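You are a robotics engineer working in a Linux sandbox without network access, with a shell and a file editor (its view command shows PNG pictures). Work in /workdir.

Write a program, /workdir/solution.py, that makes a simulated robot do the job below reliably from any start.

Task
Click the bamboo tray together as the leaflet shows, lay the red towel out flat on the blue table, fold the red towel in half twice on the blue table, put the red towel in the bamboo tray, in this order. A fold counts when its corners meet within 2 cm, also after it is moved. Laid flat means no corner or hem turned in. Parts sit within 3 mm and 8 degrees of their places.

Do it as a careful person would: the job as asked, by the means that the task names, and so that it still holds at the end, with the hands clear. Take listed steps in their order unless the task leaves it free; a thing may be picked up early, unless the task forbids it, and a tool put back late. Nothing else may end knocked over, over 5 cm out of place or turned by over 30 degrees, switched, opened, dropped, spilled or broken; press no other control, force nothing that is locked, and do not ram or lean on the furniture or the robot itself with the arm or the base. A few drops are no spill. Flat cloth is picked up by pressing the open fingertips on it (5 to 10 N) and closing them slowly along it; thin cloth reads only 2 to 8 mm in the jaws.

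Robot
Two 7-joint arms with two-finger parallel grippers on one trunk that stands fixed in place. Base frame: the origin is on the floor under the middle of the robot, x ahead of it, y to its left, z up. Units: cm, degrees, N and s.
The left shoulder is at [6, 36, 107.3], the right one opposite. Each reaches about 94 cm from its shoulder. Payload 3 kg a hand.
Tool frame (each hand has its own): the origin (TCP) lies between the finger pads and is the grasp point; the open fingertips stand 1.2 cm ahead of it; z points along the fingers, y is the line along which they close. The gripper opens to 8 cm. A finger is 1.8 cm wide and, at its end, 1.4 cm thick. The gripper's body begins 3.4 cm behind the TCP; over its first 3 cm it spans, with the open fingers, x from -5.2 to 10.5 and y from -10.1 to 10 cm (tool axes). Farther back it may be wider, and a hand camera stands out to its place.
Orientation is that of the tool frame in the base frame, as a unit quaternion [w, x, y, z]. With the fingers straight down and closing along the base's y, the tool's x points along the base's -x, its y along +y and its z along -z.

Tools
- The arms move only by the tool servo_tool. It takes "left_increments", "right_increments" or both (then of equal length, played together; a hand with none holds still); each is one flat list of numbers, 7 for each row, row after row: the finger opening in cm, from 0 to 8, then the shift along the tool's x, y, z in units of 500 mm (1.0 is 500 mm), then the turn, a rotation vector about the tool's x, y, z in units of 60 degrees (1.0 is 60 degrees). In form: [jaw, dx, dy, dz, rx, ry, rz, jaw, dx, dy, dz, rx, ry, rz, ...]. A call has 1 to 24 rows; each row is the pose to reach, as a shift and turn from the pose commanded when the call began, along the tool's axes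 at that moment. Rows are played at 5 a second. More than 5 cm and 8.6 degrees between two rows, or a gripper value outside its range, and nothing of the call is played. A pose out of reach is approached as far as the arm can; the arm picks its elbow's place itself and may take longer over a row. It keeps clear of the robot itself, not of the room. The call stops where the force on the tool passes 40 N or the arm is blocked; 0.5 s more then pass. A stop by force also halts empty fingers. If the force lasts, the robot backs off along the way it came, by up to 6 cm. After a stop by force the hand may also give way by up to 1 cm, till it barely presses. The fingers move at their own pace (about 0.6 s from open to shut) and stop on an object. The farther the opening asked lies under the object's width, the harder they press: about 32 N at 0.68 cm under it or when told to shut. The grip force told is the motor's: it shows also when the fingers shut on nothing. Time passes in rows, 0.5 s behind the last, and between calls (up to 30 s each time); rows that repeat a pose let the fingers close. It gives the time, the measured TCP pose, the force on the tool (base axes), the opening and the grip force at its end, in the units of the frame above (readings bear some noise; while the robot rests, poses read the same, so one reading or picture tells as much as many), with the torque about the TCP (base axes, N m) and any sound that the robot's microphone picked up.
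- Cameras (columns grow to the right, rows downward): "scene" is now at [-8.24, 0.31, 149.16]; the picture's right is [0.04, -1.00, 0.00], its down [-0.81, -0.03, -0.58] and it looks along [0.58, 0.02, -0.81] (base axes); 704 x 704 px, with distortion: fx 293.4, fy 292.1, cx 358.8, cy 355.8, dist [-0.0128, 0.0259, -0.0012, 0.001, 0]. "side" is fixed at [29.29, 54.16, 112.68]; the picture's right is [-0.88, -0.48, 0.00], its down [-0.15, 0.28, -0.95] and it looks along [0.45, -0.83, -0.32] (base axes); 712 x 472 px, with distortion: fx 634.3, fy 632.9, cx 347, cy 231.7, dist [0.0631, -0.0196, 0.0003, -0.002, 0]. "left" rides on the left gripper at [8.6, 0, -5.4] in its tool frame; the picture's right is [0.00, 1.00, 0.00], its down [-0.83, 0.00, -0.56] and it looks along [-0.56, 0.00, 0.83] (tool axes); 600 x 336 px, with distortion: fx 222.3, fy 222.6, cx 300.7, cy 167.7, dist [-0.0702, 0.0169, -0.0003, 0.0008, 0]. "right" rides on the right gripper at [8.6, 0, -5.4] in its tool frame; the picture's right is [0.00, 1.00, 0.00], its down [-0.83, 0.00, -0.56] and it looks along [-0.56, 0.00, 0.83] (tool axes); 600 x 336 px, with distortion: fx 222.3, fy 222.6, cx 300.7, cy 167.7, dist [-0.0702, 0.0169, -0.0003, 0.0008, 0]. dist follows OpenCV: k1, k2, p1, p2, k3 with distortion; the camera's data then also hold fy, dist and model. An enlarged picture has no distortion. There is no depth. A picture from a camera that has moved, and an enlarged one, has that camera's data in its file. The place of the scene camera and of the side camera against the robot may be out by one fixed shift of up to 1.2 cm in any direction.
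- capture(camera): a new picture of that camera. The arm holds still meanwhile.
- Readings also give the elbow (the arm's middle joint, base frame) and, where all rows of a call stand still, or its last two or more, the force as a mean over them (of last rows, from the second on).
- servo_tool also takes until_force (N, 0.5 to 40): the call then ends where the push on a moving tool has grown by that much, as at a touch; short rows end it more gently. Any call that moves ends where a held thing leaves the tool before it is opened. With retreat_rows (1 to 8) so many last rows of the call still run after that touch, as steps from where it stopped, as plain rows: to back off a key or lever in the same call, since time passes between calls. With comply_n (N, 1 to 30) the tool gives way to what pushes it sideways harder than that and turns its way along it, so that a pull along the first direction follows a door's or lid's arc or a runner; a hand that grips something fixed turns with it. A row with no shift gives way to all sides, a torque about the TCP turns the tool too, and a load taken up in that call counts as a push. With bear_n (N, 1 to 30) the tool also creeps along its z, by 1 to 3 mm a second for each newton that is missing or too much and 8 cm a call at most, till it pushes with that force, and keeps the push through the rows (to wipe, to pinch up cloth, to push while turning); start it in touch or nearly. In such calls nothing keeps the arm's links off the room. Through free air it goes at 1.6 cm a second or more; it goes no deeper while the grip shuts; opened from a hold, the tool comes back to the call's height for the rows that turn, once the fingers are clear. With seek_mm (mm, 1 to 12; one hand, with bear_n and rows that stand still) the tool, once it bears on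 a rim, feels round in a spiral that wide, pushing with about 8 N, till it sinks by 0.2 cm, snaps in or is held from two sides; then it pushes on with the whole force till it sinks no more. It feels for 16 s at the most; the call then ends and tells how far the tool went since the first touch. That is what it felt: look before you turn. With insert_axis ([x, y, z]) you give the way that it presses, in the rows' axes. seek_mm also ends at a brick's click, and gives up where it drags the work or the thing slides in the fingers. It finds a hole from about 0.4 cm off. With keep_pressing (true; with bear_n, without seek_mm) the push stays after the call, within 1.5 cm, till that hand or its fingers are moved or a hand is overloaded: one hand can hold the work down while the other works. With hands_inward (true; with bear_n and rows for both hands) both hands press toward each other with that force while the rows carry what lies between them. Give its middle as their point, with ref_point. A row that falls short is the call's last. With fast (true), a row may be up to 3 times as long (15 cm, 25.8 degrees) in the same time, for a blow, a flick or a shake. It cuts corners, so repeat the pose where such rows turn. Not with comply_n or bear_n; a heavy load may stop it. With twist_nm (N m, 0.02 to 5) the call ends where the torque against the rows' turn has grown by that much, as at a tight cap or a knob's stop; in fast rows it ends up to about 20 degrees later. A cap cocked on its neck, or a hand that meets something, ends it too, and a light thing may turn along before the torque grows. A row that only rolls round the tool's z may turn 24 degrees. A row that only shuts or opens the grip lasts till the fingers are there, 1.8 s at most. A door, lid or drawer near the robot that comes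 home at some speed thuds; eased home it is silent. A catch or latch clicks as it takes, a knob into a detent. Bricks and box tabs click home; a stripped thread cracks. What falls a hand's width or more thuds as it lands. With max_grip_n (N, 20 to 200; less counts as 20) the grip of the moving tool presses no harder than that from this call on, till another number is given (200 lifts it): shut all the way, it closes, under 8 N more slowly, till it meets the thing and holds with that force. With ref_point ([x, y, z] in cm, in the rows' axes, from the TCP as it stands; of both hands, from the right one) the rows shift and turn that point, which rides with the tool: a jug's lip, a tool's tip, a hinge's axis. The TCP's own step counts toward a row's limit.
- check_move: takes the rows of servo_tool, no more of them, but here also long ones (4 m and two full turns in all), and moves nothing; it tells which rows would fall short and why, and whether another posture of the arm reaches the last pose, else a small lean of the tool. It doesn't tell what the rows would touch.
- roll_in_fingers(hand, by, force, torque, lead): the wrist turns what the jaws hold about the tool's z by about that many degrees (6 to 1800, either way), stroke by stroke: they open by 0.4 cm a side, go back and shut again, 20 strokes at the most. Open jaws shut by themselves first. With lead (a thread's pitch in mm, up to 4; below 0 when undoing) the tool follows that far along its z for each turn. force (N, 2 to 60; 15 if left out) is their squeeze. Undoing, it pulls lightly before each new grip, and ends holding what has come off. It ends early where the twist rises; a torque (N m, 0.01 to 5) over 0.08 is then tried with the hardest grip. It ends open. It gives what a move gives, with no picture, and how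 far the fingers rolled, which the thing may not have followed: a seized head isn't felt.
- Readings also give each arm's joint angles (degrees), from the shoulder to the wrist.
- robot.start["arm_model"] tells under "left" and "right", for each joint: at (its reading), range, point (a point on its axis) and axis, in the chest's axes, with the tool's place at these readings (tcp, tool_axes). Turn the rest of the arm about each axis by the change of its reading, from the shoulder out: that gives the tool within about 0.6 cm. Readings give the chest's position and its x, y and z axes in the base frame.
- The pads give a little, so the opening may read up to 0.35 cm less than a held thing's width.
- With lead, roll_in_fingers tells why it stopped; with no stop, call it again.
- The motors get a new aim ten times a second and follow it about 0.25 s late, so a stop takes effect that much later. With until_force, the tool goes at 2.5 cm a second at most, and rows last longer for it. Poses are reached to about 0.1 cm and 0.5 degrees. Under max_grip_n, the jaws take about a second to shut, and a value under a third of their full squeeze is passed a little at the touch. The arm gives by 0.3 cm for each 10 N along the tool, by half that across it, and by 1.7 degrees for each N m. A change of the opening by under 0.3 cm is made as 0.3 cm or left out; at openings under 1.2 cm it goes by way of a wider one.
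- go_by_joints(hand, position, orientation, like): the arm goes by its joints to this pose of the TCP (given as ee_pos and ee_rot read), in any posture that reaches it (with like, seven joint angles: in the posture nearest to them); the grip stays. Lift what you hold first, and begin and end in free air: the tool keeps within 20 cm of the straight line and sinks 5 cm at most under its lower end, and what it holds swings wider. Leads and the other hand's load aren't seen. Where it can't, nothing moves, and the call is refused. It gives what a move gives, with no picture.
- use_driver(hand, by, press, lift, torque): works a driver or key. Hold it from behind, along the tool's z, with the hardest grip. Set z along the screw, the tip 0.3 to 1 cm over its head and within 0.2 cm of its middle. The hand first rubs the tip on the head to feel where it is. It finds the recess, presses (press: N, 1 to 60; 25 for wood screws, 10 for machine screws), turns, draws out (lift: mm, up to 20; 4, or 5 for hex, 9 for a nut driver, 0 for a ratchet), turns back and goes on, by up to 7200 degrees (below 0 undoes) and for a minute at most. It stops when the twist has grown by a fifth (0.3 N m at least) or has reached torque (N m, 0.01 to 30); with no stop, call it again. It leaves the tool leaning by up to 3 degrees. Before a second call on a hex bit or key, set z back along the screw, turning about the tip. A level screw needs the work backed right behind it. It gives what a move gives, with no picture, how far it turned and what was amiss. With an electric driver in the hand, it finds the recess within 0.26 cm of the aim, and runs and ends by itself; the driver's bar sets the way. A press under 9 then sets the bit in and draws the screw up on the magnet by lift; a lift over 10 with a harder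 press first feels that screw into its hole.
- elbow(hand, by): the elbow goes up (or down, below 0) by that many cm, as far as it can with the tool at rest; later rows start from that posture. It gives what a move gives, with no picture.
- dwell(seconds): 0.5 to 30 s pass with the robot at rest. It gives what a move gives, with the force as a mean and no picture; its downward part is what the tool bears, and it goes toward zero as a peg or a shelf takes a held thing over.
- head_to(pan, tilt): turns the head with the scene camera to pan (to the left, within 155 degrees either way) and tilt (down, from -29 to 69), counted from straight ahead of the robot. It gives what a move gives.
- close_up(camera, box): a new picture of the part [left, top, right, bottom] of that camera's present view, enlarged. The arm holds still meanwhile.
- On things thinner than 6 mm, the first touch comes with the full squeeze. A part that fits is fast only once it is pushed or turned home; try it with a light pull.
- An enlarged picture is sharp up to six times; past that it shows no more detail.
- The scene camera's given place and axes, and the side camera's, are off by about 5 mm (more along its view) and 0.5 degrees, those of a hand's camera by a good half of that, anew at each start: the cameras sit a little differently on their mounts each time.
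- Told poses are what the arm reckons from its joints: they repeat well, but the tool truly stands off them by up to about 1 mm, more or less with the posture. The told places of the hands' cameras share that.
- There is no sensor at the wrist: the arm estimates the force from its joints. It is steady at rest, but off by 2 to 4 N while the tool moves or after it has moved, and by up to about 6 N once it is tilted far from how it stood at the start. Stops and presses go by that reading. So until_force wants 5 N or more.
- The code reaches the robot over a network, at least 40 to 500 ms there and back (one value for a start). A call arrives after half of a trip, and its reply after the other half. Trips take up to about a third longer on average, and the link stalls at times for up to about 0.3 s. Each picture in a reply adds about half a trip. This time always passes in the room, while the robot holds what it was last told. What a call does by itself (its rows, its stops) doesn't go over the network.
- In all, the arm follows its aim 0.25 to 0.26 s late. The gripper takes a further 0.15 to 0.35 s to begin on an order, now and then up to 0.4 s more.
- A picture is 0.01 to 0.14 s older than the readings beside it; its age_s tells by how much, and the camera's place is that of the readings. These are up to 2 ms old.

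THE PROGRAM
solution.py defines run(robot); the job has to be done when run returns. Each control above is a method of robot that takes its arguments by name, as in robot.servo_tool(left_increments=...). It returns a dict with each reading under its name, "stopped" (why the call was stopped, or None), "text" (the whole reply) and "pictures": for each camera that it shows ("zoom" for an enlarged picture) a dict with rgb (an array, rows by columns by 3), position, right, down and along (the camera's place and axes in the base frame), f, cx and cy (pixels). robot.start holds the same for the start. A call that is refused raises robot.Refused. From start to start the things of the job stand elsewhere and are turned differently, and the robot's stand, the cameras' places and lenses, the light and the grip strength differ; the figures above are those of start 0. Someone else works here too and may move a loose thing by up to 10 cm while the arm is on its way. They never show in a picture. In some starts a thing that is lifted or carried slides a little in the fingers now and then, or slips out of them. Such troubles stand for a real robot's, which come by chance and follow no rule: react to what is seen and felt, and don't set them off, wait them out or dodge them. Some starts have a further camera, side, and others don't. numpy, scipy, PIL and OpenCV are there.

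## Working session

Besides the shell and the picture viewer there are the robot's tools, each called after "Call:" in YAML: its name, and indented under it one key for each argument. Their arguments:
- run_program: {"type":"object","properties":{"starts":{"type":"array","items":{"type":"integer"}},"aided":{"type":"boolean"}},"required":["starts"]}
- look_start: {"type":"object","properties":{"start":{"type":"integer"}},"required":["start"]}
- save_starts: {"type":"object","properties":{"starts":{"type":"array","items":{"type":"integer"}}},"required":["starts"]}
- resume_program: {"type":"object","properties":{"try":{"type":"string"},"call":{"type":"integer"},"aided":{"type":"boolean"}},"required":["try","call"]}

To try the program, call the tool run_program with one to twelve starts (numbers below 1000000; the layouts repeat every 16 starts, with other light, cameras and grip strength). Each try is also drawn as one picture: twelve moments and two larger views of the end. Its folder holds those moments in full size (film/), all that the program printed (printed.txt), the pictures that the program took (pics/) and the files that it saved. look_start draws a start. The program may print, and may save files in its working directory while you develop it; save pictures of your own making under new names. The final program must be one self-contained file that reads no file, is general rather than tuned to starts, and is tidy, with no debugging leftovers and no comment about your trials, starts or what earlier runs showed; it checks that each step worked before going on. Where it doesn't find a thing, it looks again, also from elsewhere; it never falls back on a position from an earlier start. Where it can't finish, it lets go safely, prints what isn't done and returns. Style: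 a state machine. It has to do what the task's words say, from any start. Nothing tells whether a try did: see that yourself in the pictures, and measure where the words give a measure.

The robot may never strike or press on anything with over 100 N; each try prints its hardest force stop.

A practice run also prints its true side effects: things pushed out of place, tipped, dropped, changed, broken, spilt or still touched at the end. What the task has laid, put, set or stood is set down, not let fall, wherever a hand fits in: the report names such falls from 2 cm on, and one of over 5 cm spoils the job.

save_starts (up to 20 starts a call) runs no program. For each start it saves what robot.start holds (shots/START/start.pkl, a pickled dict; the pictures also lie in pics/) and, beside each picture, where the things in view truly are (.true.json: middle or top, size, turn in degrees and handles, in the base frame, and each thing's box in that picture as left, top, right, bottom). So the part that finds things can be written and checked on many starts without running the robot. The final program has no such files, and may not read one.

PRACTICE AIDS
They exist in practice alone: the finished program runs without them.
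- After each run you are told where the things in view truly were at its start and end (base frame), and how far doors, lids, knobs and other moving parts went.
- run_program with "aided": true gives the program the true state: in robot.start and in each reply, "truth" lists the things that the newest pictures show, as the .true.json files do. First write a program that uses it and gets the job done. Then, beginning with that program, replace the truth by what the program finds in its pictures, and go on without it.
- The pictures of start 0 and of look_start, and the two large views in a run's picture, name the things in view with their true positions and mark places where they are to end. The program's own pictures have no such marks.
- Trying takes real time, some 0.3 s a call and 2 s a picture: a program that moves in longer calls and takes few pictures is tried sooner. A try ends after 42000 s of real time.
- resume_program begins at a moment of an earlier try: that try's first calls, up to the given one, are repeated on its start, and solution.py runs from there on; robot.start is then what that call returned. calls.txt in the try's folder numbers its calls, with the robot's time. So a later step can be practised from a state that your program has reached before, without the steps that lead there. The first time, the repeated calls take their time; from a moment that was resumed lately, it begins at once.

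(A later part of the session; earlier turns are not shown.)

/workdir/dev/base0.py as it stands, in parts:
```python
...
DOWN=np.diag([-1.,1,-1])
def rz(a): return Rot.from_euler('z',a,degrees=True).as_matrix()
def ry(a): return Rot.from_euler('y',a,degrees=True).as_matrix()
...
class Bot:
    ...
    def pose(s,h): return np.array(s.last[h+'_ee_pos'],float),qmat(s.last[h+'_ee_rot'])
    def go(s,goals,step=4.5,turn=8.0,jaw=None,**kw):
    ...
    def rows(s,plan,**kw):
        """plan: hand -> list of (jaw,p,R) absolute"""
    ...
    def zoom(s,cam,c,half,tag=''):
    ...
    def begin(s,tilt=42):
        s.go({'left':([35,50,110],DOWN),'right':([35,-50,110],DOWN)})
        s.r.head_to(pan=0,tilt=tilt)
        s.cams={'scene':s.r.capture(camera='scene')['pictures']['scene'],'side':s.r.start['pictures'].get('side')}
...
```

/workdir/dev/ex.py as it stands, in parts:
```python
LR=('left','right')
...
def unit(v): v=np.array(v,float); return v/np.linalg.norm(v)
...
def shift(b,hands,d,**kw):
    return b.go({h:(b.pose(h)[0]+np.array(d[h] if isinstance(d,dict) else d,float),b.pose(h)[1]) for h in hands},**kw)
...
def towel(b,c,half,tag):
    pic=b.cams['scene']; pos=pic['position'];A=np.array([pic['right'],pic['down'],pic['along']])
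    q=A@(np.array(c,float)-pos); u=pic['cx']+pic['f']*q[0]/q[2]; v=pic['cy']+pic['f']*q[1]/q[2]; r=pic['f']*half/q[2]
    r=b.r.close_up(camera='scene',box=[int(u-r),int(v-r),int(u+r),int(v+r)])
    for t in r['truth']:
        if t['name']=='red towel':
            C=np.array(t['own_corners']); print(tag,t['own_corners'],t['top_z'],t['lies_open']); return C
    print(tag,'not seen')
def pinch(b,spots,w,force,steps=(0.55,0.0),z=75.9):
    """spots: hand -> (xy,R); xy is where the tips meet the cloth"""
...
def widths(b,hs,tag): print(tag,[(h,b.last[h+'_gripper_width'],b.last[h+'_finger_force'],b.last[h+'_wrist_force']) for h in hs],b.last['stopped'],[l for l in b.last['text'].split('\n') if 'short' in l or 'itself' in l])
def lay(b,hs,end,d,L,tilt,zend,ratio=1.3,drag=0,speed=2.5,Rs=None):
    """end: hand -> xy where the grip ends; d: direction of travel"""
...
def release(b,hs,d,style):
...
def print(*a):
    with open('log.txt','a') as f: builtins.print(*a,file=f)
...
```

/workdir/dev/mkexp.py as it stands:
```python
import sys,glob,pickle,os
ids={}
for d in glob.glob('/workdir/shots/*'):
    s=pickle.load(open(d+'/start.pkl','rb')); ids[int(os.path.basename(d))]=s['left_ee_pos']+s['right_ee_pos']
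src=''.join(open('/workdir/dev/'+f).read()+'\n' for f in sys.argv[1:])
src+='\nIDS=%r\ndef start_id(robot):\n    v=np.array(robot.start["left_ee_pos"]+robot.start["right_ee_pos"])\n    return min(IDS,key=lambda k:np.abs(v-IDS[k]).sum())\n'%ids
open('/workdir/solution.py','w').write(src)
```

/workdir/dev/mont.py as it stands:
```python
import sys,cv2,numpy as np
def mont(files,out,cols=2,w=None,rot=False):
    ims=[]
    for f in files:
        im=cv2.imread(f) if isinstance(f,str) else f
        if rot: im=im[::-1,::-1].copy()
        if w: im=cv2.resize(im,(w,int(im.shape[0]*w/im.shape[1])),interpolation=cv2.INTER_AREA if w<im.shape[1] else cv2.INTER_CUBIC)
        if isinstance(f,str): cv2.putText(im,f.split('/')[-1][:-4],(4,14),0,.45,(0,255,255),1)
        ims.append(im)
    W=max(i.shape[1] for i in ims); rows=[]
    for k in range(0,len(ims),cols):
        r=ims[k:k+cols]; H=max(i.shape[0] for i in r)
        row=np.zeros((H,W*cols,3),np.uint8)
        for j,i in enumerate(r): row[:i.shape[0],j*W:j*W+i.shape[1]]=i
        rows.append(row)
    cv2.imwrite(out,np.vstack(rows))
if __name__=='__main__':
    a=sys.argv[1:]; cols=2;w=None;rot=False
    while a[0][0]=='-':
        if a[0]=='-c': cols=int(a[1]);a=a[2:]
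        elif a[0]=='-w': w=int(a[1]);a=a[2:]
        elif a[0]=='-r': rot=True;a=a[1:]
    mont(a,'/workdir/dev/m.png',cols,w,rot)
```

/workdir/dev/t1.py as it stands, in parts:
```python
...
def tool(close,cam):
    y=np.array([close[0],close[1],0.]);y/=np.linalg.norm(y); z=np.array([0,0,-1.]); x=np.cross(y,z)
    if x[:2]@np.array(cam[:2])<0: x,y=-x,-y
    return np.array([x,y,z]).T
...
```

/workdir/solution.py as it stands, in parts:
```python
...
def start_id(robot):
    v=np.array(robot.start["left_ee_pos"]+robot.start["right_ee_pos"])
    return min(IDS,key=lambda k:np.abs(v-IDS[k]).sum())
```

Call:
run_program:
  starts: [0,16,7,23]
  aided: true

```text
start 0: the program ran to its end; ended at 47 s after 39 calls; force stops 0; side effects: none; picture: runs/009_start0/film.png
truly, at the start (base frame, cm): bamboo tray middle [73.0, -53.0, 75.7], turned -104.0 degrees; back board middle [76.8, -27.6, 76.6], turned -92.0 degrees; name block middle [67.9, -29.5, 76.1], turned -69.0 degrees; black side rail middle [76.1, -12.9, 74.8], turned -117.0 degrees; black side rail middle [51.1, -20.6, 74.8], turned -170.0 degrees; red towel middle [68.8, 11.5, 74.1], its own corners [[49.5, -12.9, 74.1], [84.3, -14.3, 76.0], [87.9, 34.9, 74.1], [52.5, 37.0, 74.1]], 100% lying open; blue table top [81.5, -15.0, 74.0], turned -90.0 degrees; bamboo tray top [73.0, -53.0, 74.6], turned -104.0 degrees
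truly, at the end (base frame, cm): bamboo tray middle [73.0, -53.0, 75.7], turned -104.0 degrees; back board middle [76.8, -27.6, 76.6], turned -92.0 degrees; name block middle [67.9, -29.5, 76.1], turned -69.0 degrees; black side rail middle [76.1, -12.9, 74.8], turned -117.0 degrees; black side rail middle [51.1, -20.6, 74.8], turned -170.0 degrees; red towel middle [68.8, 11.5, 74.1], its own corners [[49.5, -12.9, 74.1], [84.3, -14.3, 76.0], [87.9, 34.9, 74.1], [52.5, 37.0, 74.1]], 100% lying open; blue table top [81.5, -15.0, 74.0], turned -90.0 degrees; bamboo tray top [73.0, -53.0, 74.6], turned -104.0 degrees

start 16: the program ran to its end; ended at 43 s after 30 calls; force stops 0; side effects: none; picture: runs/009_start16/film.png
truly, at the start (base frame, cm): bamboo tray middle [72.9, -53.0, 75.7], turned -104.0 degrees; back board middle [76.8, -27.6, 76.6], turned -92.0 degrees; name block middle [67.9, -29.5, 76.1], turned -69.0 degrees; black side rail middle [76.1, -12.9, 74.8], turned -117.0 degrees; black side rail middle [51.1, -20.6, 74.8], turned -170.0 degrees; red towel middle [68.8, 11.5, 74.1], its own corners [[49.5, -12.9, 74.1], [84.3, -14.3, 76.0], [87.9, 34.8, 74.1], [52.5, 37.0, 74.1]], 100% lying open; blue table top [81.5, -15.0, 74.0], turned -90.0 degrees; bamboo tray top [72.9, -53.0, 74.6], turned -104.0 degrees; leaflet middle [96.3, -13.4, 87.3], turned -94.0 degrees
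truly, at the end (base frame, cm): bamboo tray middle [72.9, -53.0, 75.7], turned -104.0 degrees; back board middle [76.8, -27.6, 76.6], turned -92.0 degrees; name block middle [67.9, -29.5, 76.1], turned -69.0 degrees; black side rail middle [76.1, -12.9, 74.8], turned -117.0 degrees; black side rail middle [51.1, -20.6, 74.8], turned -170.0 degrees; red towel middle [68.8, 11.5, 74.1], its own corners [[49.5, -12.9, 74.1], [84.3, -14.3, 76.0], [87.9, 34.8, 74.1], [52.5, 37.0, 74.1]], 100% lying open; blue table top [81.5, -15.0, 74.0], turned -90.0 degrees; bamboo tray top [72.9, -53.0, 74.6], turned -104.0 degrees

start 7: the program ran to its end; ended at 30 s after 24 calls; force stops 0; side effects: none; picture: runs/009_start7/film.png
truly, at the start (base frame, cm): bamboo tray middle [56.5, -39.9, 75.7], turned 6.0 degrees; back board middle [71.9, -5.4, 76.6], turned -70.0 degrees; name block middle [62.8, -3.0, 76.1], turned 10.0 degrees; black side rail middle [57.9, -12.3, 74.8], turned -43.0 degrees; black side rail middle [48.9, 0.1, 74.8], turned -88.0 degrees; red towel middle [59.0, 15.1, 75.9], its own corners [[49.6, 25.2, 76.2], [51.1, 5.4, 74.1], [70.0, 7.7, 74.5], [70.1, 21.8, 74.1]], 23% lying open; blue table top [71.5, -5.0, 74.0], turned -90.0 degrees; bamboo tray top [56.5, -39.9, 74.6], turned 6.0 degrees; leaflet middle [89.6, -12.5, 87.3], turned -82.0 degrees
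truly, at the end (base frame, cm): bamboo tray middle [56.5, -39.9, 75.7], turned 6.0 degrees; back board middle [71.9, -5.4, 76.6], turned -70.0 degrees; name block middle [62.8, -3.0, 76.1], turned 10.0 degrees; black side rail middle [57.9, -12.3, 74.8], turned -43.0 degrees; black side rail middle [48.9, 0.1, 74.8], turned -88.0 degrees; red towel middle [59.0, 15.1, 75.9], its own corners [[49.6, 25.2, 76.2], [51.1, 5.4, 74.1], [70.0, 7.7, 74.5], [70.1, 21.8, 74.1]], 23% lying open; blue table top [71.5, -5.0, 74.0], turned -90.0 degrees; bamboo tray top [56.5, -39.9, 74.6], turned 6.0 degrees; leaflet middle [89.6, -12.5, 87.3], turned -82.0 degrees

start 23: the program ran to its end; ended at 18 s after 11 calls; force stops 0; side effects: none; picture: runs/009_start23/film.png
truly, at the start (base frame, cm): bamboo tray middle [56.5, -39.9, 75.7], turned 6.0 degrees; back board middle [71.9, -5.4, 76.6], turned -70.0 degrees; name block middle [62.8, -3.0, 76.1], turned 10.0 degrees; black side rail middle [57.9, -12.4, 74.8], turned -43.0 degrees; black side rail middle [48.9, 0.1, 74.8], turned -88.0 degrees; red towel middle [59.0, 15.0, 75.9], its own corners [[49.7, 25.1, 76.2], [51.1, 5.4, 74.1], [70.0, 7.7, 74.5], [70.1, 21.8, 74.1]], 23% lying open; blue table top [71.5, -5.0, 74.0], turned -90.0 degrees; bamboo tray top [56.5, -39.9, 74.6], turned 6.0 degrees
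truly, at the end (base frame, cm): bamboo tray middle [56.7, -28.2, 75.7], turned 6.0 degrees; back board middle [71.9, -5.4, 76.6], turned -70.0 degrees; name block middle [62.8, -3.0, 76.1], turned 10.0 degrees; black side rail middle [58.6, -8.1, 74.8], turned -71.0 degrees; black side rail middle [48.9, 0.1, 74.8], turned -88.0 degrees; red towel middle [59.0, 15.0, 75.9], its own corners [[49.7, 25.1, 76.2], [51.1, 5.4, 74.1], [70.0, 7.7, 74.5], [70.1, 21.8, 74.1]], 23% lying open; blue table top [71.5, -5.0, 74.0], turned -90.0 degrees; bamboo tray top [56.7, -28.2, 74.6], turned 6.0 degrees
```

```bash
cd /workdir; cat runs/009_start0/log.txt | cut -c1-900; cat runs/009_start16/log.txt | cut -c1-600; cat runs/009_start23/log.txt | cut -c1-200; ls runs/009_start7/pics runs/009_start7; python dev/mont.py -c 3 runs/009_start7/pics/*zoom*.png
```

```text
start 0
{'stopped': None, 'text': "left hand would fall short: row 6, 7, 8 (row 6: the arm would meet the robot's body; short by 0.0 cm and 12.0 degrees; no clear posture reaches the last pose from here)", 'left hand would fall short': "row 6, 7, 8 (row 6: the arm would meet the robot's body; short by 0.0 cm and 12.0 degrees; no clear posture reaches the last pose from here)", 'truth': [{'name': 'bamboo tray', 'centre': [73.0, -53.0, 75.7], 'size': [24.8, 32.8, 3.5], 'yaw': -104.0, 'tilt': 0, 'foot_top_z': [74.0, 77.5]}, {'name': 'back board', 'centre': [76.8, -27.6, 76.6], 'size': [14.0, 1.2, 5.2], 'yaw': -92.0, 'tilt': 0, 'foot_top_z': [74.0, 79.2]}, {'name': 'name block', 'centre': [67.9, -29.5, 76.1], 'size': [8.0, 1.2, 4.2], 'yaw': -69.0, 'tilt': 0, 'foot_top_z': [74.0, 78.2]}, {'name': 'black side rail', 'centre': [76.1, -12.9, 74.8], 'size': [1.6, 14.8, 3.5], 'yaw': -117.0, 'tilt': 94, 'f
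30 5 [55.1, 3.6, -2.8, 157.4, 0.1, 19.0, -37.6] left hand would fall short: row 6, 7, 8 (row 6: the arm would meet the robot's body; short by 0.0 cm and 12.0 degrees; no clear posture reaches the last pose from here)
30 12 [54.0, -3.0, -9.5, 166.8, -1.1, 16.0, -44.4] left hand would fall short: row 6, 7, 8 (row 6: the arm would meet the robot's body; short by 0.0 cm and 12.0 degrees; no clear posture reaches the last pose from here)
30 19 [69.4, -11.4, -43.2, 173.6, -28.2, 16.9, -36.1] left hand would fall short: row 1, 3, 4, 5, 6, 7, 8 (row 1: joint 4 at its end (1 is at the shoulder); short by 5.4 cm and 7.0 degrees; no clear posture reaches the last pose from here)
30 26 [-35.6, -76.8, 93.8, 173.1, 91.8, 76.7, -118.3] left hand would fall short: row 5, 6, 7, 8 (row 5: the arm would meet the robot's body; short by 0.0 cm and 9.0 degrees; no clear posture reaches the last pose from here)
38 5 [-47.5, -79.9, 96.0, 140.3, 88.1, 78.3, -97.3] left hand would fall short: row 6, 7, 8 (row 6: the arm would meet the robot's body; short by 0.0 cm and 10.0 degrees; another posture of the arm reaches the last pose)
38 12 [-47.9, -78.5, 95.3, 148.6, 88.3, 77.5, -105.6] left hand would fall short: row 6, 7, 8 (row 6: the arm would meet the robot's body; short by 0.0 cm and 10.0 degrees; another posture of the arm reaches the last pose)
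38 19 [-51.0, -76.6, 95.0, 154.9, 88.4, 75.7, -115.0] every row is in reach
38 26 [-57.0, -73.9, 94.4, 159.7, 88.4, 73.4, -125.9] left hand would fall short: row 7, 8 (row 7: the arm would meet the robot's body; short by 0.0 cm and 4.0 degrees; no clear posture reaches the last pose from here; it does with the tool turned by [0.0, 15.0, 0.0] degrees about the base axes)
45 5 [-60.9, -77.4, 97.5, 130.7, 85.2, 76.2, -100.1] left hand would fall short: row 8 (row 8: joint 2, 5 at its end (1 is at the shoulder); short by 0.2 cm and 11.0 degrees; another posture of the arm reaches the last pose)
45 12 [-62.1, -76.1, 96.9, 138.3, 85.7, 75.1, -109.0] left hand would fall short: row 7, 8 (row 7: joint 2, 5 at its end (1 is at the shoulder); short by 0.2 cm and 6.0 degrees; another posture of the arm reaches the last pose)
45 19 [-65.7, -74.2, 96.4, 143.9, 85.5, 73.8, -118.0] left hand would fall short: row 7, 8 (row 7: joint 2, 5 at its end (1 is at the shoulder); short by 0.2 cm and 12.0 degrees; another posture of the arm reaches the last pose)
45 26 [-71.2, -72.1, 96.2, 148.2, 85.4, 71.6, -127.9] left hand would fall short: row 6, 7, 8 (row 6: joint 2, 5 at its end (1 is at the shoulder); short by 0.2 cm and 10.0 degrees; another posture of the arm reaches the last pose)
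start 16
elbow [122.2, -38.7, -93.4, 160.7, -70.3, 41.4, 2.2] [23.7, 48.71, 131.69] 13.8 t: 13.8
left_ee_pos: [30.0, 12.06, 84.05]
left_ee_rot: [0.001, 0.708, 0.706, -0.001]
left_wrist_force: [0.9, -0.4, -0.7]
left_torque: [0.06, -0.04, 0.01]
left_gripper_width: 7.99
left_finger_force: 0.
30 12 left hand would fall short: row 7, 8 (row 7: the arm would meet the robot's body; short by 0.0 cm and 12.0 degrees; no clear posture reaches the last pose from here; it does with the tool turned by [3.0, 0.0, 15.0] degrees about the base axes)
elbow [121.2, -55.4, -94.0, 159.7, -80.0, 56.4, 6.4] [26.68, 54.32, 124.79] 15.3 t: 15.3
left_ee_pos: [29.98, 12.07, 84.04]
left_ee_rot: [-0.001, 0.708, 0.706, -0.001]
left_wrist_force: [2.0, -0.5, 0.0]
left_torque: [0.11, 0.11, 0.01]
left_gripper_width: 7.99
left_finger_force: 0.
30 12 left hand would fall short: row 7, 8 (row 7: the arm would meet the robot's body; short by 0.0 cm and 12.0 degrees; no clear posture reaches the last pose from here; it does with the tool turned by [3.0, 0.0, 15.0] degrees about the base axes)
 t 18.9 left [30.06, 11.98, 79.99] F [-0.9, 4.0, 3.4] w 7.99 0.0 stop None [] real 44.0
[109.5, 15.0, -51.4, 160.8, -115.7, 30.3, 85.3] [7.71, 21.51, 136.49]
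[94.0, -47.3, -49.9, 158.7, -39.1, 62.6, -14.5] [13.71, 55.1, 132.6]
elbow [129.8, -52.5, -103.7, 139.3, -71.9, 54.2, -11.2] [29.02, 51.11, 124.98] 25.9 t: 25.9
left_ee_pos: [45.02, 12.0, 83.95]
left_ee_rot: [0.002, 0.705, 0.709, 0.001]
left_wrist_force: [0.0, 1.2, -0.2]
left_torque: [-0.07, -0.05, -0.04]
left_gripper_width: 7.99
left_finger_force: 0.
45 12 every row is in reach
elbow [126.2, -69.5, -98.6, 138.5, -82.3, 69.1, -8.0] [30.3, 55.4, 117.2] 27.3 t: 27.3
left_ee_pos: [44.99, 11.99, 83.95]
left_ee_rot: [0.001, 0.705, 0.709, 0.0]
left_wrist_force: [0.0, 0.7, 0.3]
left_torque: [-0.08, -0.02, -0.02]
left_gripper_width: 7.99
left_finger_force: 0.1

45 12 every row is in reach
 t 29.3 left [45.06, 11.95, 79.97] F [-1.5, 4.2, 3.2] w 7.99 0.0 stop None [] real 66.0
[133.6, -60.7, -110.4, 152.0, -139.8, 72.9, 33.0] [31.61, 51.7, 120.2]
[120.0, -65.2, -75.8, 135.0, -62.2, 82.4, -13.7] [26.89, 56.08, 122.39]
elbow [105.7, -86.8, -94.5, 146.0, -91.9, 84.9, -18.7] [22.5, 64.21, 108.4] 37.0 t: 37.0
left_ee_pos: [45.03, 22.12, 84.02]
left_ee_rot: [0.0, 0.71, 0.705, 0.0]
left_wrist_force: [0.4, 1.7, 0.4]
left_torque: [-0.22, 0.01, 0.0]
left_gripper_width: 7.99
left_finger_force: 0.0
left_j
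45 22 every row is in reach
elbow [105.0, -97.6, -93.2, 146.2, -96.9, 94.6, -19.3] [21.99, 64.1, 102.6] 38.4 t: 38.4
left_ee_pos: [45.03, 22.1, 84.02]
left_ee_rot: [0.0, 0.71, 0.705, 0.0]
left_wrist_force: [0.1, 1.5, 0.7]
left_torque: [-0.18, -0.04, 0.03]
left_gripper_width: 7.99
left_finger_force: 0.0
left_
45 22 every row is in reach
 t 40.3 left [45.0, 22.03, 79.99] F [0.1, 2.8, 2.8] w 7.99 0.0 stop None [] real 88.9
[103.5, -75.9, -113.4, 161.2, -155.9, 72.1, 11.8] [20.7, 64.79, 111.81]
[105.0, -78.8, -71.1, 142.1, -68.0, 92.2, -20.4] [21.49, 63.39, 116.09]
start 23
{'name': 'bamboo tray', 'centre': [56.5, -39.9, 75.7], 'size': [24.8, 32.8, 3.5], 'yaw': 6.0, 'tilt': 0, 'foot_top_z': [74.0, 77.5]}
 t 10.1 right [45.0, -41.01, 76.26] F [0.0, 0.0, 1.8] w 5.0 0.3 stop None [] real 24.0
 t 11.7 right [45.08, -41.12, 76.17] F [0.0, 0.4, 1.3] w 1.39 41.7 stop None [] real 28.5
 t 13.9 right [45.1, -29.12, 76.15] F [-0.9, -2.9, 1.1] w 1.39 42.3 stop None [] real 35.6
 t 15.3 right [45.08, -29.13, 76.26] F [-0.9, -0.5, 0.4] w 5.0 0.0 stop None [] real 39.6
runs/009_start7:
calls.txt
film
film.png
log.txt
pics
printed.txt
solution.py
z10.pkl
z11.pkl
z12.pkl
z13.pkl
z14.pkl
z5.pkl
z6.pkl
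z7.pkl
z8.pkl
z9.pkl

runs/009_start7/pics:
000_left.json
000_left.png
000_right.json
000_right.png
000_scene.json
000_scene.png
000_side.json
000_side.png
003_scene.json
003_scene.png
004_scene.json
004_scene.png
006_zoom.json
006_zoom.png
008_zoom.json
008_zoom.png
011_zoom.json
011_zoom.png
013_zoom.json
013_zoom.png
015_zoom.json
015_zoom.png
018_zoom.json
018_zoom.png
020_zoom.json
020_zoom.png
023_zoom.json
023_zoom.png
025_zoom.json
025_zoom.png
028_zoom.json
028_zoom.png
```

View /workdir/dev/m.png

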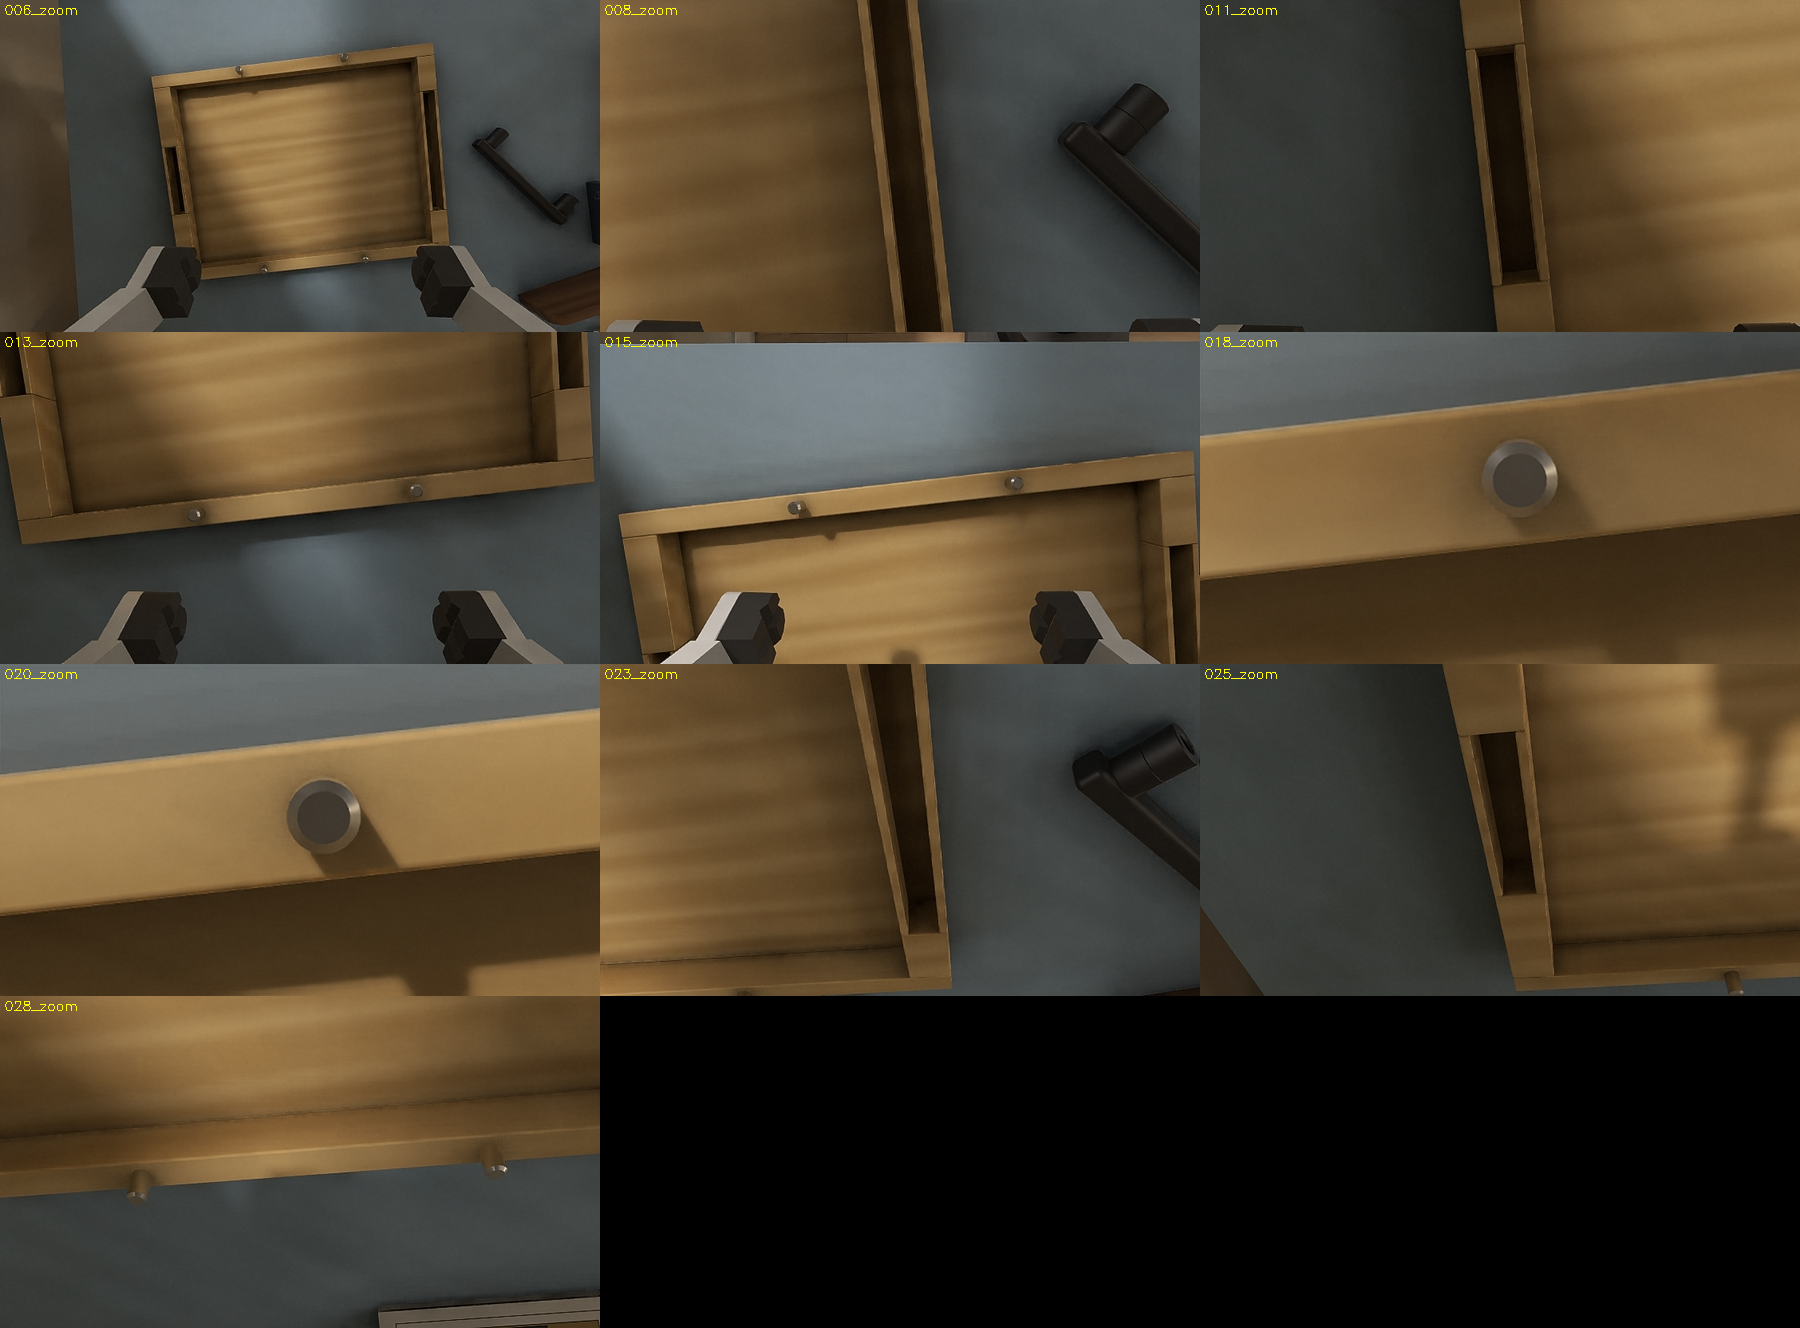

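```bash
cd /workdir/dev; cat > t2.py <<'E'
import pickle,numpy as np,cv2
from base0 import *
from mont import mont
P={k:pickle.load(open(f'../runs/009_start7/z{k}.pkl','rb')) for k in range(5,15)}
c=np.array([56.5,-39.9,0]);Ry=rz(6)
def ray(p,u,v): return np.array(p['position']),np.array(p['right'])*(u-p['cx'])/p['f']+np.array(p['down'])*(v-p['cy'])/p['f']+np.array(p['along'])
def at(p,u,v,z):
    o,d=ray(p,u,v); return (Ry.T@(o+d*(z-o[2])/d[2]-c)).round(2)
def tri(obs):
    A=np.zeros((3,3));b=np.zeros(3)
    for k,u,v in obs:
        o,d=ray(P[k],u,v); d/=np.linalg.norm(d); M=np.eye(3)-np.outer(d,d); A+=M;b+=M@o
    return (Ry.T@(np.linalg.solve(A,b)-c)).round(2)
print('pin',at(P[10],320,147,77.5),at(P[11],323,152,77.5),'dia',76/P[10]['f']*17)
print('pins+',tri([(8,196,182),(14,136,199),(5,264,270)]),tri([(8,416,158),(14,497,173),(5,366,259)]))
print('pins-',tri([(9,196,176),(5,239,69),(10,320,147)]),tri([(9,416,151),(5,345,56),(11,323,152)]))
print('corner',tri([(8,22,212),(13,317,327)]),tri([(8,594,150),(12,351,324)]))
for z in (76.4,76.6):
  print('corners',[at(P[5],*q,z) for q in((152,76),(432,43))],at(P[8],22,212,z),at(P[8],594,150,z),at(P[9],19,183,z),at(P[9],593,119,z))
  print('short slot',[at(P[7],*q,z) for q in((276,48),(315,44),(340,282),(302,286))])
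  print('long slot',[at(P[5],*q,z) for q in((423,91),(436,90),(443,208),(430,210))])
ims=[]
for k in (5,):
    p=P[k]; s=30; g=np.mgrid[-18*s:18*s,-14*s:14*s].astype(float)/s
    W=(np.stack([g[1],-g[0],0*g[0]+76.5],-1)@Ry.T)+c-np.array(p['position'])
    q=W@np.array([p['right'],p['down'],p['along']]).T
    ims.append(cv2.remap(p['rgb'][...,::-1],(p['cx']+p['f']*q[...,0]/q[...,2]).astype('f4'),(p['cy']+p['f']*q[...,1]/q[...,2]).astype('f4'),cv2.INTER_CUBIC))
print(P[5].keys())
E
python t2.py; python -c "
import pickle;s=pickle.load(open('/workdir/shots/0/start.pkl','rb'));print({k:v for k,v in s['pictures']['left'].items() if k!='rgb'});print(s.keys())"
```

```text
pin [-11.69   6.21  77.5 ] [-11.64  -5.81  77.5 ] dia 0.7188560618705837
pins+ [11.81 -5.77 77.43] [11.78  6.46 77.36]
pins- [-10.85   0.75  91.71] [-10.86  -0.46  91.7 ]
corner [ 12.47 -16.05  76.72] [12.3  16.69 76.72]
corners [array([-12.28, -16.21,  76.4 ]), array([-12.44,  16.65,  76.4 ])] [ 12.52 -16.4   76.4 ] [12.36 17.06 76.4 ] [-12.18 -16.42  76.4 ] [-12.39  17.03  76.4 ]
short slot [array([ -4.06, -15.84,  76.4 ]), array([ -4.06, -14.49,  76.4 ]), array([  4.29, -14.46,  76.4 ]), array([  4.29, -15.82,  76.4 ])]
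long slot [array([-7.1 , 15.21, 76.4 ]), array([-7.05, 16.73, 76.4 ]), array([ 7.06, 16.57, 76.4 ]), array([ 7.14, 14.99, 76.4 ])]
corners [array([-12.22, -16.11,  76.6 ]), array([-12.37,  16.55,  76.6 ])] [ 12.5  -16.22  76.6 ] [12.34 16.87 76.6 ] [-12.19 -16.24  76.6 ] [-12.4   16.84  76.6 ]
short slot [array([ -4.03, -15.83,  76.6 ]), array([ -4.03, -14.5 ,  76.6 ]), array([  4.23, -14.47,  76.6 ]), array([  4.23, -15.81,  76.6 ])]
long slot [array([-7.07, 15.12, 76.6 ]), array([-7.02, 16.63, 76.6 ]), array([ 7.  , 16.47, 76.6 ]), array([ 7.08, 14.9 , 76.6 ])]
dict_keys(['position', 'right', 'down', 'along', 'f', 'cx', 'cy', 'age_s', 'rgb'])
{'position': array([ 39.44,   6.78, 106.8 ]), 'right': array([-8.e-04,  1.e+00,  1.e-04]), 'down': array([8.277e-01, 6.000e-04, 5.612e-01]), 'along': array([ 5.612e-01,  6.000e-04, -8.277e-01]), 'f': 222.3, 'cx': 300.7, 'cy': 167.7, 'fy': 222.6, 'dist': array([-0.0702,  0.0169, -0.0003,  0.0008,  0.    ]), 'model': 'radial', 'age_s': 0.045}
dict_keys(['stopped', 'text', 't', 'left_ee_pos', 'left_ee_rot', 'left_wrist_force', 'left_torque', 'left_gripper_width', 'left_finger_force', 'left_joint angles', 'left_elbow', 'right_ee_pos', 'right_ee_rot', 'right_wrist_force', 'right_torque', 'right_gripper_width', 'right_finger_force', 'right_joint angles', 'right_elbow', 'chest position', 'chest axes', 'head pan, tilt', 'pictures', 'arm_model'])
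```

```bash
cd /workdir/dev; cat > ex2.py <<'E'
def path(b,plan,step=4.5,turn=8.0,jaw=None,**kw):
    """plan: hand -> list of (p,R)"""
    if jaw: b.jaw.update(jaw)
    seq={h:[] for h in plan}; cur={h:b.pose(h) for h in plan}
    for k in range(len(next(iter(plan.values())))):
        n=1
        for h in plan:
            p,R=plan[h][k]; n=max(n,int(np.ceil(np.linalg.norm(np.array(p)-cur[h][0])/step)),int(np.ceil(np.degrees(Rot.from_matrix(cur[h][1].T@R).magnitude())/turn)))
        for h in plan:
            p,R=plan[h][k]; p=np.array(p,float); p0,R0=cur[h]; rv=Rot.from_matrix(R0.T@R).as_rotvec()
            seq[h]+=[(b.jaw[h],p0+(p-p0)*u,R0@Rot.from_rotvec(rv*u).as_matrix()) for u in np.arange(1,n+1)/n]; cur[h]=(p,R)
    N=len(seq[h])
    for k in range(0,N,24):
        b.rows({h:seq[h][k:k+24] for h in plan},**kw); note(b)
        if b.last['stopped']: break
def note(b):
    l=[l for l in b.last['text'].split('\n') if 'short' in l or 'itself' in l or 'body' in l]
    if l or b.last['stopped']: print('   !!',b.last['t'],b.last['stopped'],l)
def joints(b,tag): print(tag,'t',b.last['t'],[(b.last[h+'_ee_pos'],np.round(b.last[h+'_joint angles']).astype(int).tolist(),b.last[h+'_gripper_width']) for h in LR])
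SG={'left':1,'right':-1}
def Rs(h,th): return ry(-th)@tool([1,0],[0,SG[h]])
def tip(h,x,y,z,th,w=0):
    f=np.array([np.sin(np.radians(th)),0,-np.cos(np.radians(th))]); c=np.array([-f[2],0,f[0]])
    return np.array([x,y,z])+c*w/2-1.2*f,Rs(h,th)
def scoop(b,x0,xe,ys,th,low=71.6):
    w=min(7.9,3.4/np.sin(np.radians(th)))
    path(b,{h:[(np.array([x0+2,ys[h],95]),Rs(h,0)),tip(h,xe[h]-1.2,ys[h],84,th,w)] for h in LR},jaw={h:w for h in LR}); joints(b,'hover')
    path(b,{h:[tip(h,xe[h]-1.2,ys[h],low,th,w),tip(h,x0-0.9,ys[h],low,th,w),tip(h,x0-0.35,ys[h],74.7,th,w)] for h in LR},step=2); joints(b,'scooped')
    b.zoom('left',[x0,ys['left'],75],7)
    ws=list(np.arange(w-0.8,1.25,-0.8))+[0,0,0]
    b.rows({h:[(float(v),*tip(h,x0-0.35,ys[h],74.7,th,u)) for v,u in zip(ws,[w]+ws)] for h in LR}); note(b); widths(b,LR,'clamped')
    b.zoom('left',[x0,ys['left'],75],7); b.zoom('right',[x0,ys['right'],75],7)
def gaps(C): return [round(float(np.linalg.norm(C[i]-C[j])),1) for i in range(4) for j in range(i)]
def fold1e(b,x0,yc,o):
    C=towel(b,[66,14,74],34,'flat')
    near=(C[0]+C[3])/2; far=(C[1]+C[2])/2; u=unit((far-near)*[1,1,0]); n=np.cross(Z,u)
    ll=18 if far[0]>80 else 8
    Rl=tool(n,-u,ll); Rr=tool(n,-u,15)
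    b.go({'left':(far+Z*25-u*8,Rl)}); b.go({'right':([40,0,100],Rr)})
    pinch(b,{'left':(far-u*2.5,Rl),'right':(near+u*2.5,Rr)},4.5,8)
    sep=np.linalg.norm((b.pose('left')[0]+b.pose('left')[1][:,2]*1.2-b.pose('right')[0]-b.pose('right')[1][:,2]*1.2)[:2])
    shift(b,LR,Z*26,step=3)
    R={'left':tool([0,1],[-1,0],ll),'right':tool([0,1],[-1,0],15)}
    e=np.array([x0-o+2.5,yc-12.5])
    lay(b,LR,{'right':e-1.2*R['right'][:2,2],'left':e+[sep,0]-1.2*R['left'][:2,2]},[0,-1],25,8,75.9,ratio=1.15,drag=2,speed=3,Rs=R)
    release(b,LR,[0,-1],'wipe')
    b.go({'right':([40,-30,105],DOWN)}); b.go({'left':([45,42,105],DOWN)})
    C=towel(b,[x0+15,yc,74],24,'fold1'); print('GAP1',(C[0]-C[3]).round(1),(C[1]-C[2]).round(1))
    return C
E
cat > e5.py <<'E'
V={8:(40,2.8),24:(30,2.8),40:(40,2.0),56:(30,2.0),72:(50,2.8),88:(40,2.4),0:(40,2.8),16:(30,2.8),32:(40,2.0),48:(30,2.0),64:(50,2.8),80:(40,2.4)}
def run(robot):
    b=Bot(robot); i=start_id(robot); th,o=V[i]; print('start',i,V[i]); b.begin()
    x0=[t for t in robot.start['truth'] if t['name']=='blue table'][0]['top'][0]-35; yc=1+(x0-31.5)*.73
    C=fold1e(b,x0,yc,o)
    yl=(C[0,1]+C[3,1])/2; ys={'left':yl-2.2,'right':yl-24.6+2.2}
    xe=min(C[0,0],C[3,0],x0-o); grip=x0-0.35-(C[0,0]+C[3,0])/2; Lf=35.4-grip
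    scoop(b,x0,{h:xe for h in LR},ys,th)
    P=lambda *q:{h:[tip(h,x,ys[h],z,t) for x,z,t in q] for h in LR}
    path(b,P((x0-1,80,th),(x0-1,74+Lf-8,0)),step=3); joints(b,'up'); towel(b,[x0,yc,88],24,'up')
    path(b,P((x0-5,74+Lf-5,0)),step=2); towel(b,[x0,yc,88],24,'off')
    path(b,P((x0+4,74+Lf-6,0),(x0+16,74+15,0),(x0-o+Lf-1.6,80,0)),step=2.5); joints(b,'out'); C=towel(b,[x0+12,yc,76],24,'out')
    xl=(C[1,0]+C[2,0])/2; dy=(C[1,1]+C[2,1]-C[0,1]-C[3,1])/2; print('E2 overhang',x0-xl,'dy',dy,'grip',grip)
    for h in LR: ys[h]+=dy
    path(b,P((xl+18,74+14.5,th/2),(xl+grip+3,78.5,th),(xl+grip,75.7,th)),step=2.5); joints(b,'back'); widths(b,LR,'back')
    b.zoom('left',[x0,ys['left'],75],7)
    shift(b,LR,[0,0,0],jaw={h:1.3 for h in LR})
    shift(b,LR,{h:-b.pose(h)[1][:,2]*4+[-1,0,0] for h in LR},step=1.5)
    shift(b,LR,Z*8)
    C=towel(b,[x0+8,yc,75],18,'fold2'); print('GAP2',gaps(C))
    b.zoom('left',[x0,ys['left'],75],9); b.zoom('right',[x0,ys['right'],75],9)
    yl=C[:,1].mean(); ys={'left':yl-2.2,'right':yl-24.6+2.6}; xe=C[:,0].min()
    scoop(b,x0,{h:xe for h in LR},ys,th)
    path(b,P((x0-1,80,th),(x0,94,20),(x0+24,94,20)),step=3); towel(b,[x0+22,yc,85],20,'carried')
    path(b,P((x0+23,90,20),(x0+6,76.2,10),(x0+5,75.4,10)),step=2.5); widths(b,LR,'laid')
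    shift(b,LR,[0,0,0],jaw={h:1.6 for h in LR})
    shift(b,LR,[-2,0,0.2],step=1); shift(b,LR,[-1,0,4],step=2); shift(b,LR,Z*10)
    path(b,{h:[([40,35*SG[h],105],Rs(h,0))] for h in LR})
    C=towel(b,[x0+12,yc,75],18,'end'); print('GAP3',gaps(C))
E
cd ..; echo ok
```

```text
ok
```

Call:
save_starts:
  starts: [40,56,72,88,32,48,64,80]

```text
shots/40: start.pkl, pics/000_scene.true.json, pics/000_right.true.json, pics/000_left.true.json, pics/000_side.true.json
shots/56: start.pkl, pics/000_scene.true.json, pics/000_right.true.json, pics/000_left.true.json, pics/000_side.true.json
shots/72: start.pkl, pics/000_scene.true.json, pics/000_right.true.json, pics/000_left.true.json, pics/000_side.true.json
shots/88: start.pkl, pics/000_scene.true.json, pics/000_right.true.json, pics/000_left.true.json, pics/000_side.true.json
shots/32: start.pkl, pics/000_scene.true.json, pics/000_right.true.json, pics/000_left.true.json, pics/000_side.true.json
shots/48: start.pkl, pics/000_scene.true.json, pics/000_right.true.json, pics/000_left.true.json, pics/000_side.true.json
shots/64: start.pkl, pics/000_scene.true.json, pics/000_right.true.json, pics/000_left.true.json, pics/000_side.true.json
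shots/80: start.pkl, pics/000_scene.true.json, pics/000_right.true.json, pics/000_left.true.json, pics/000_side.true.json
```

```bash
cd /workdir; python dev/mkexp.py base0.py ex.py ex2.py e5.py; python -c "import ast;ast.parse(open('solution.py').read())"
```

```text
(no output)
```

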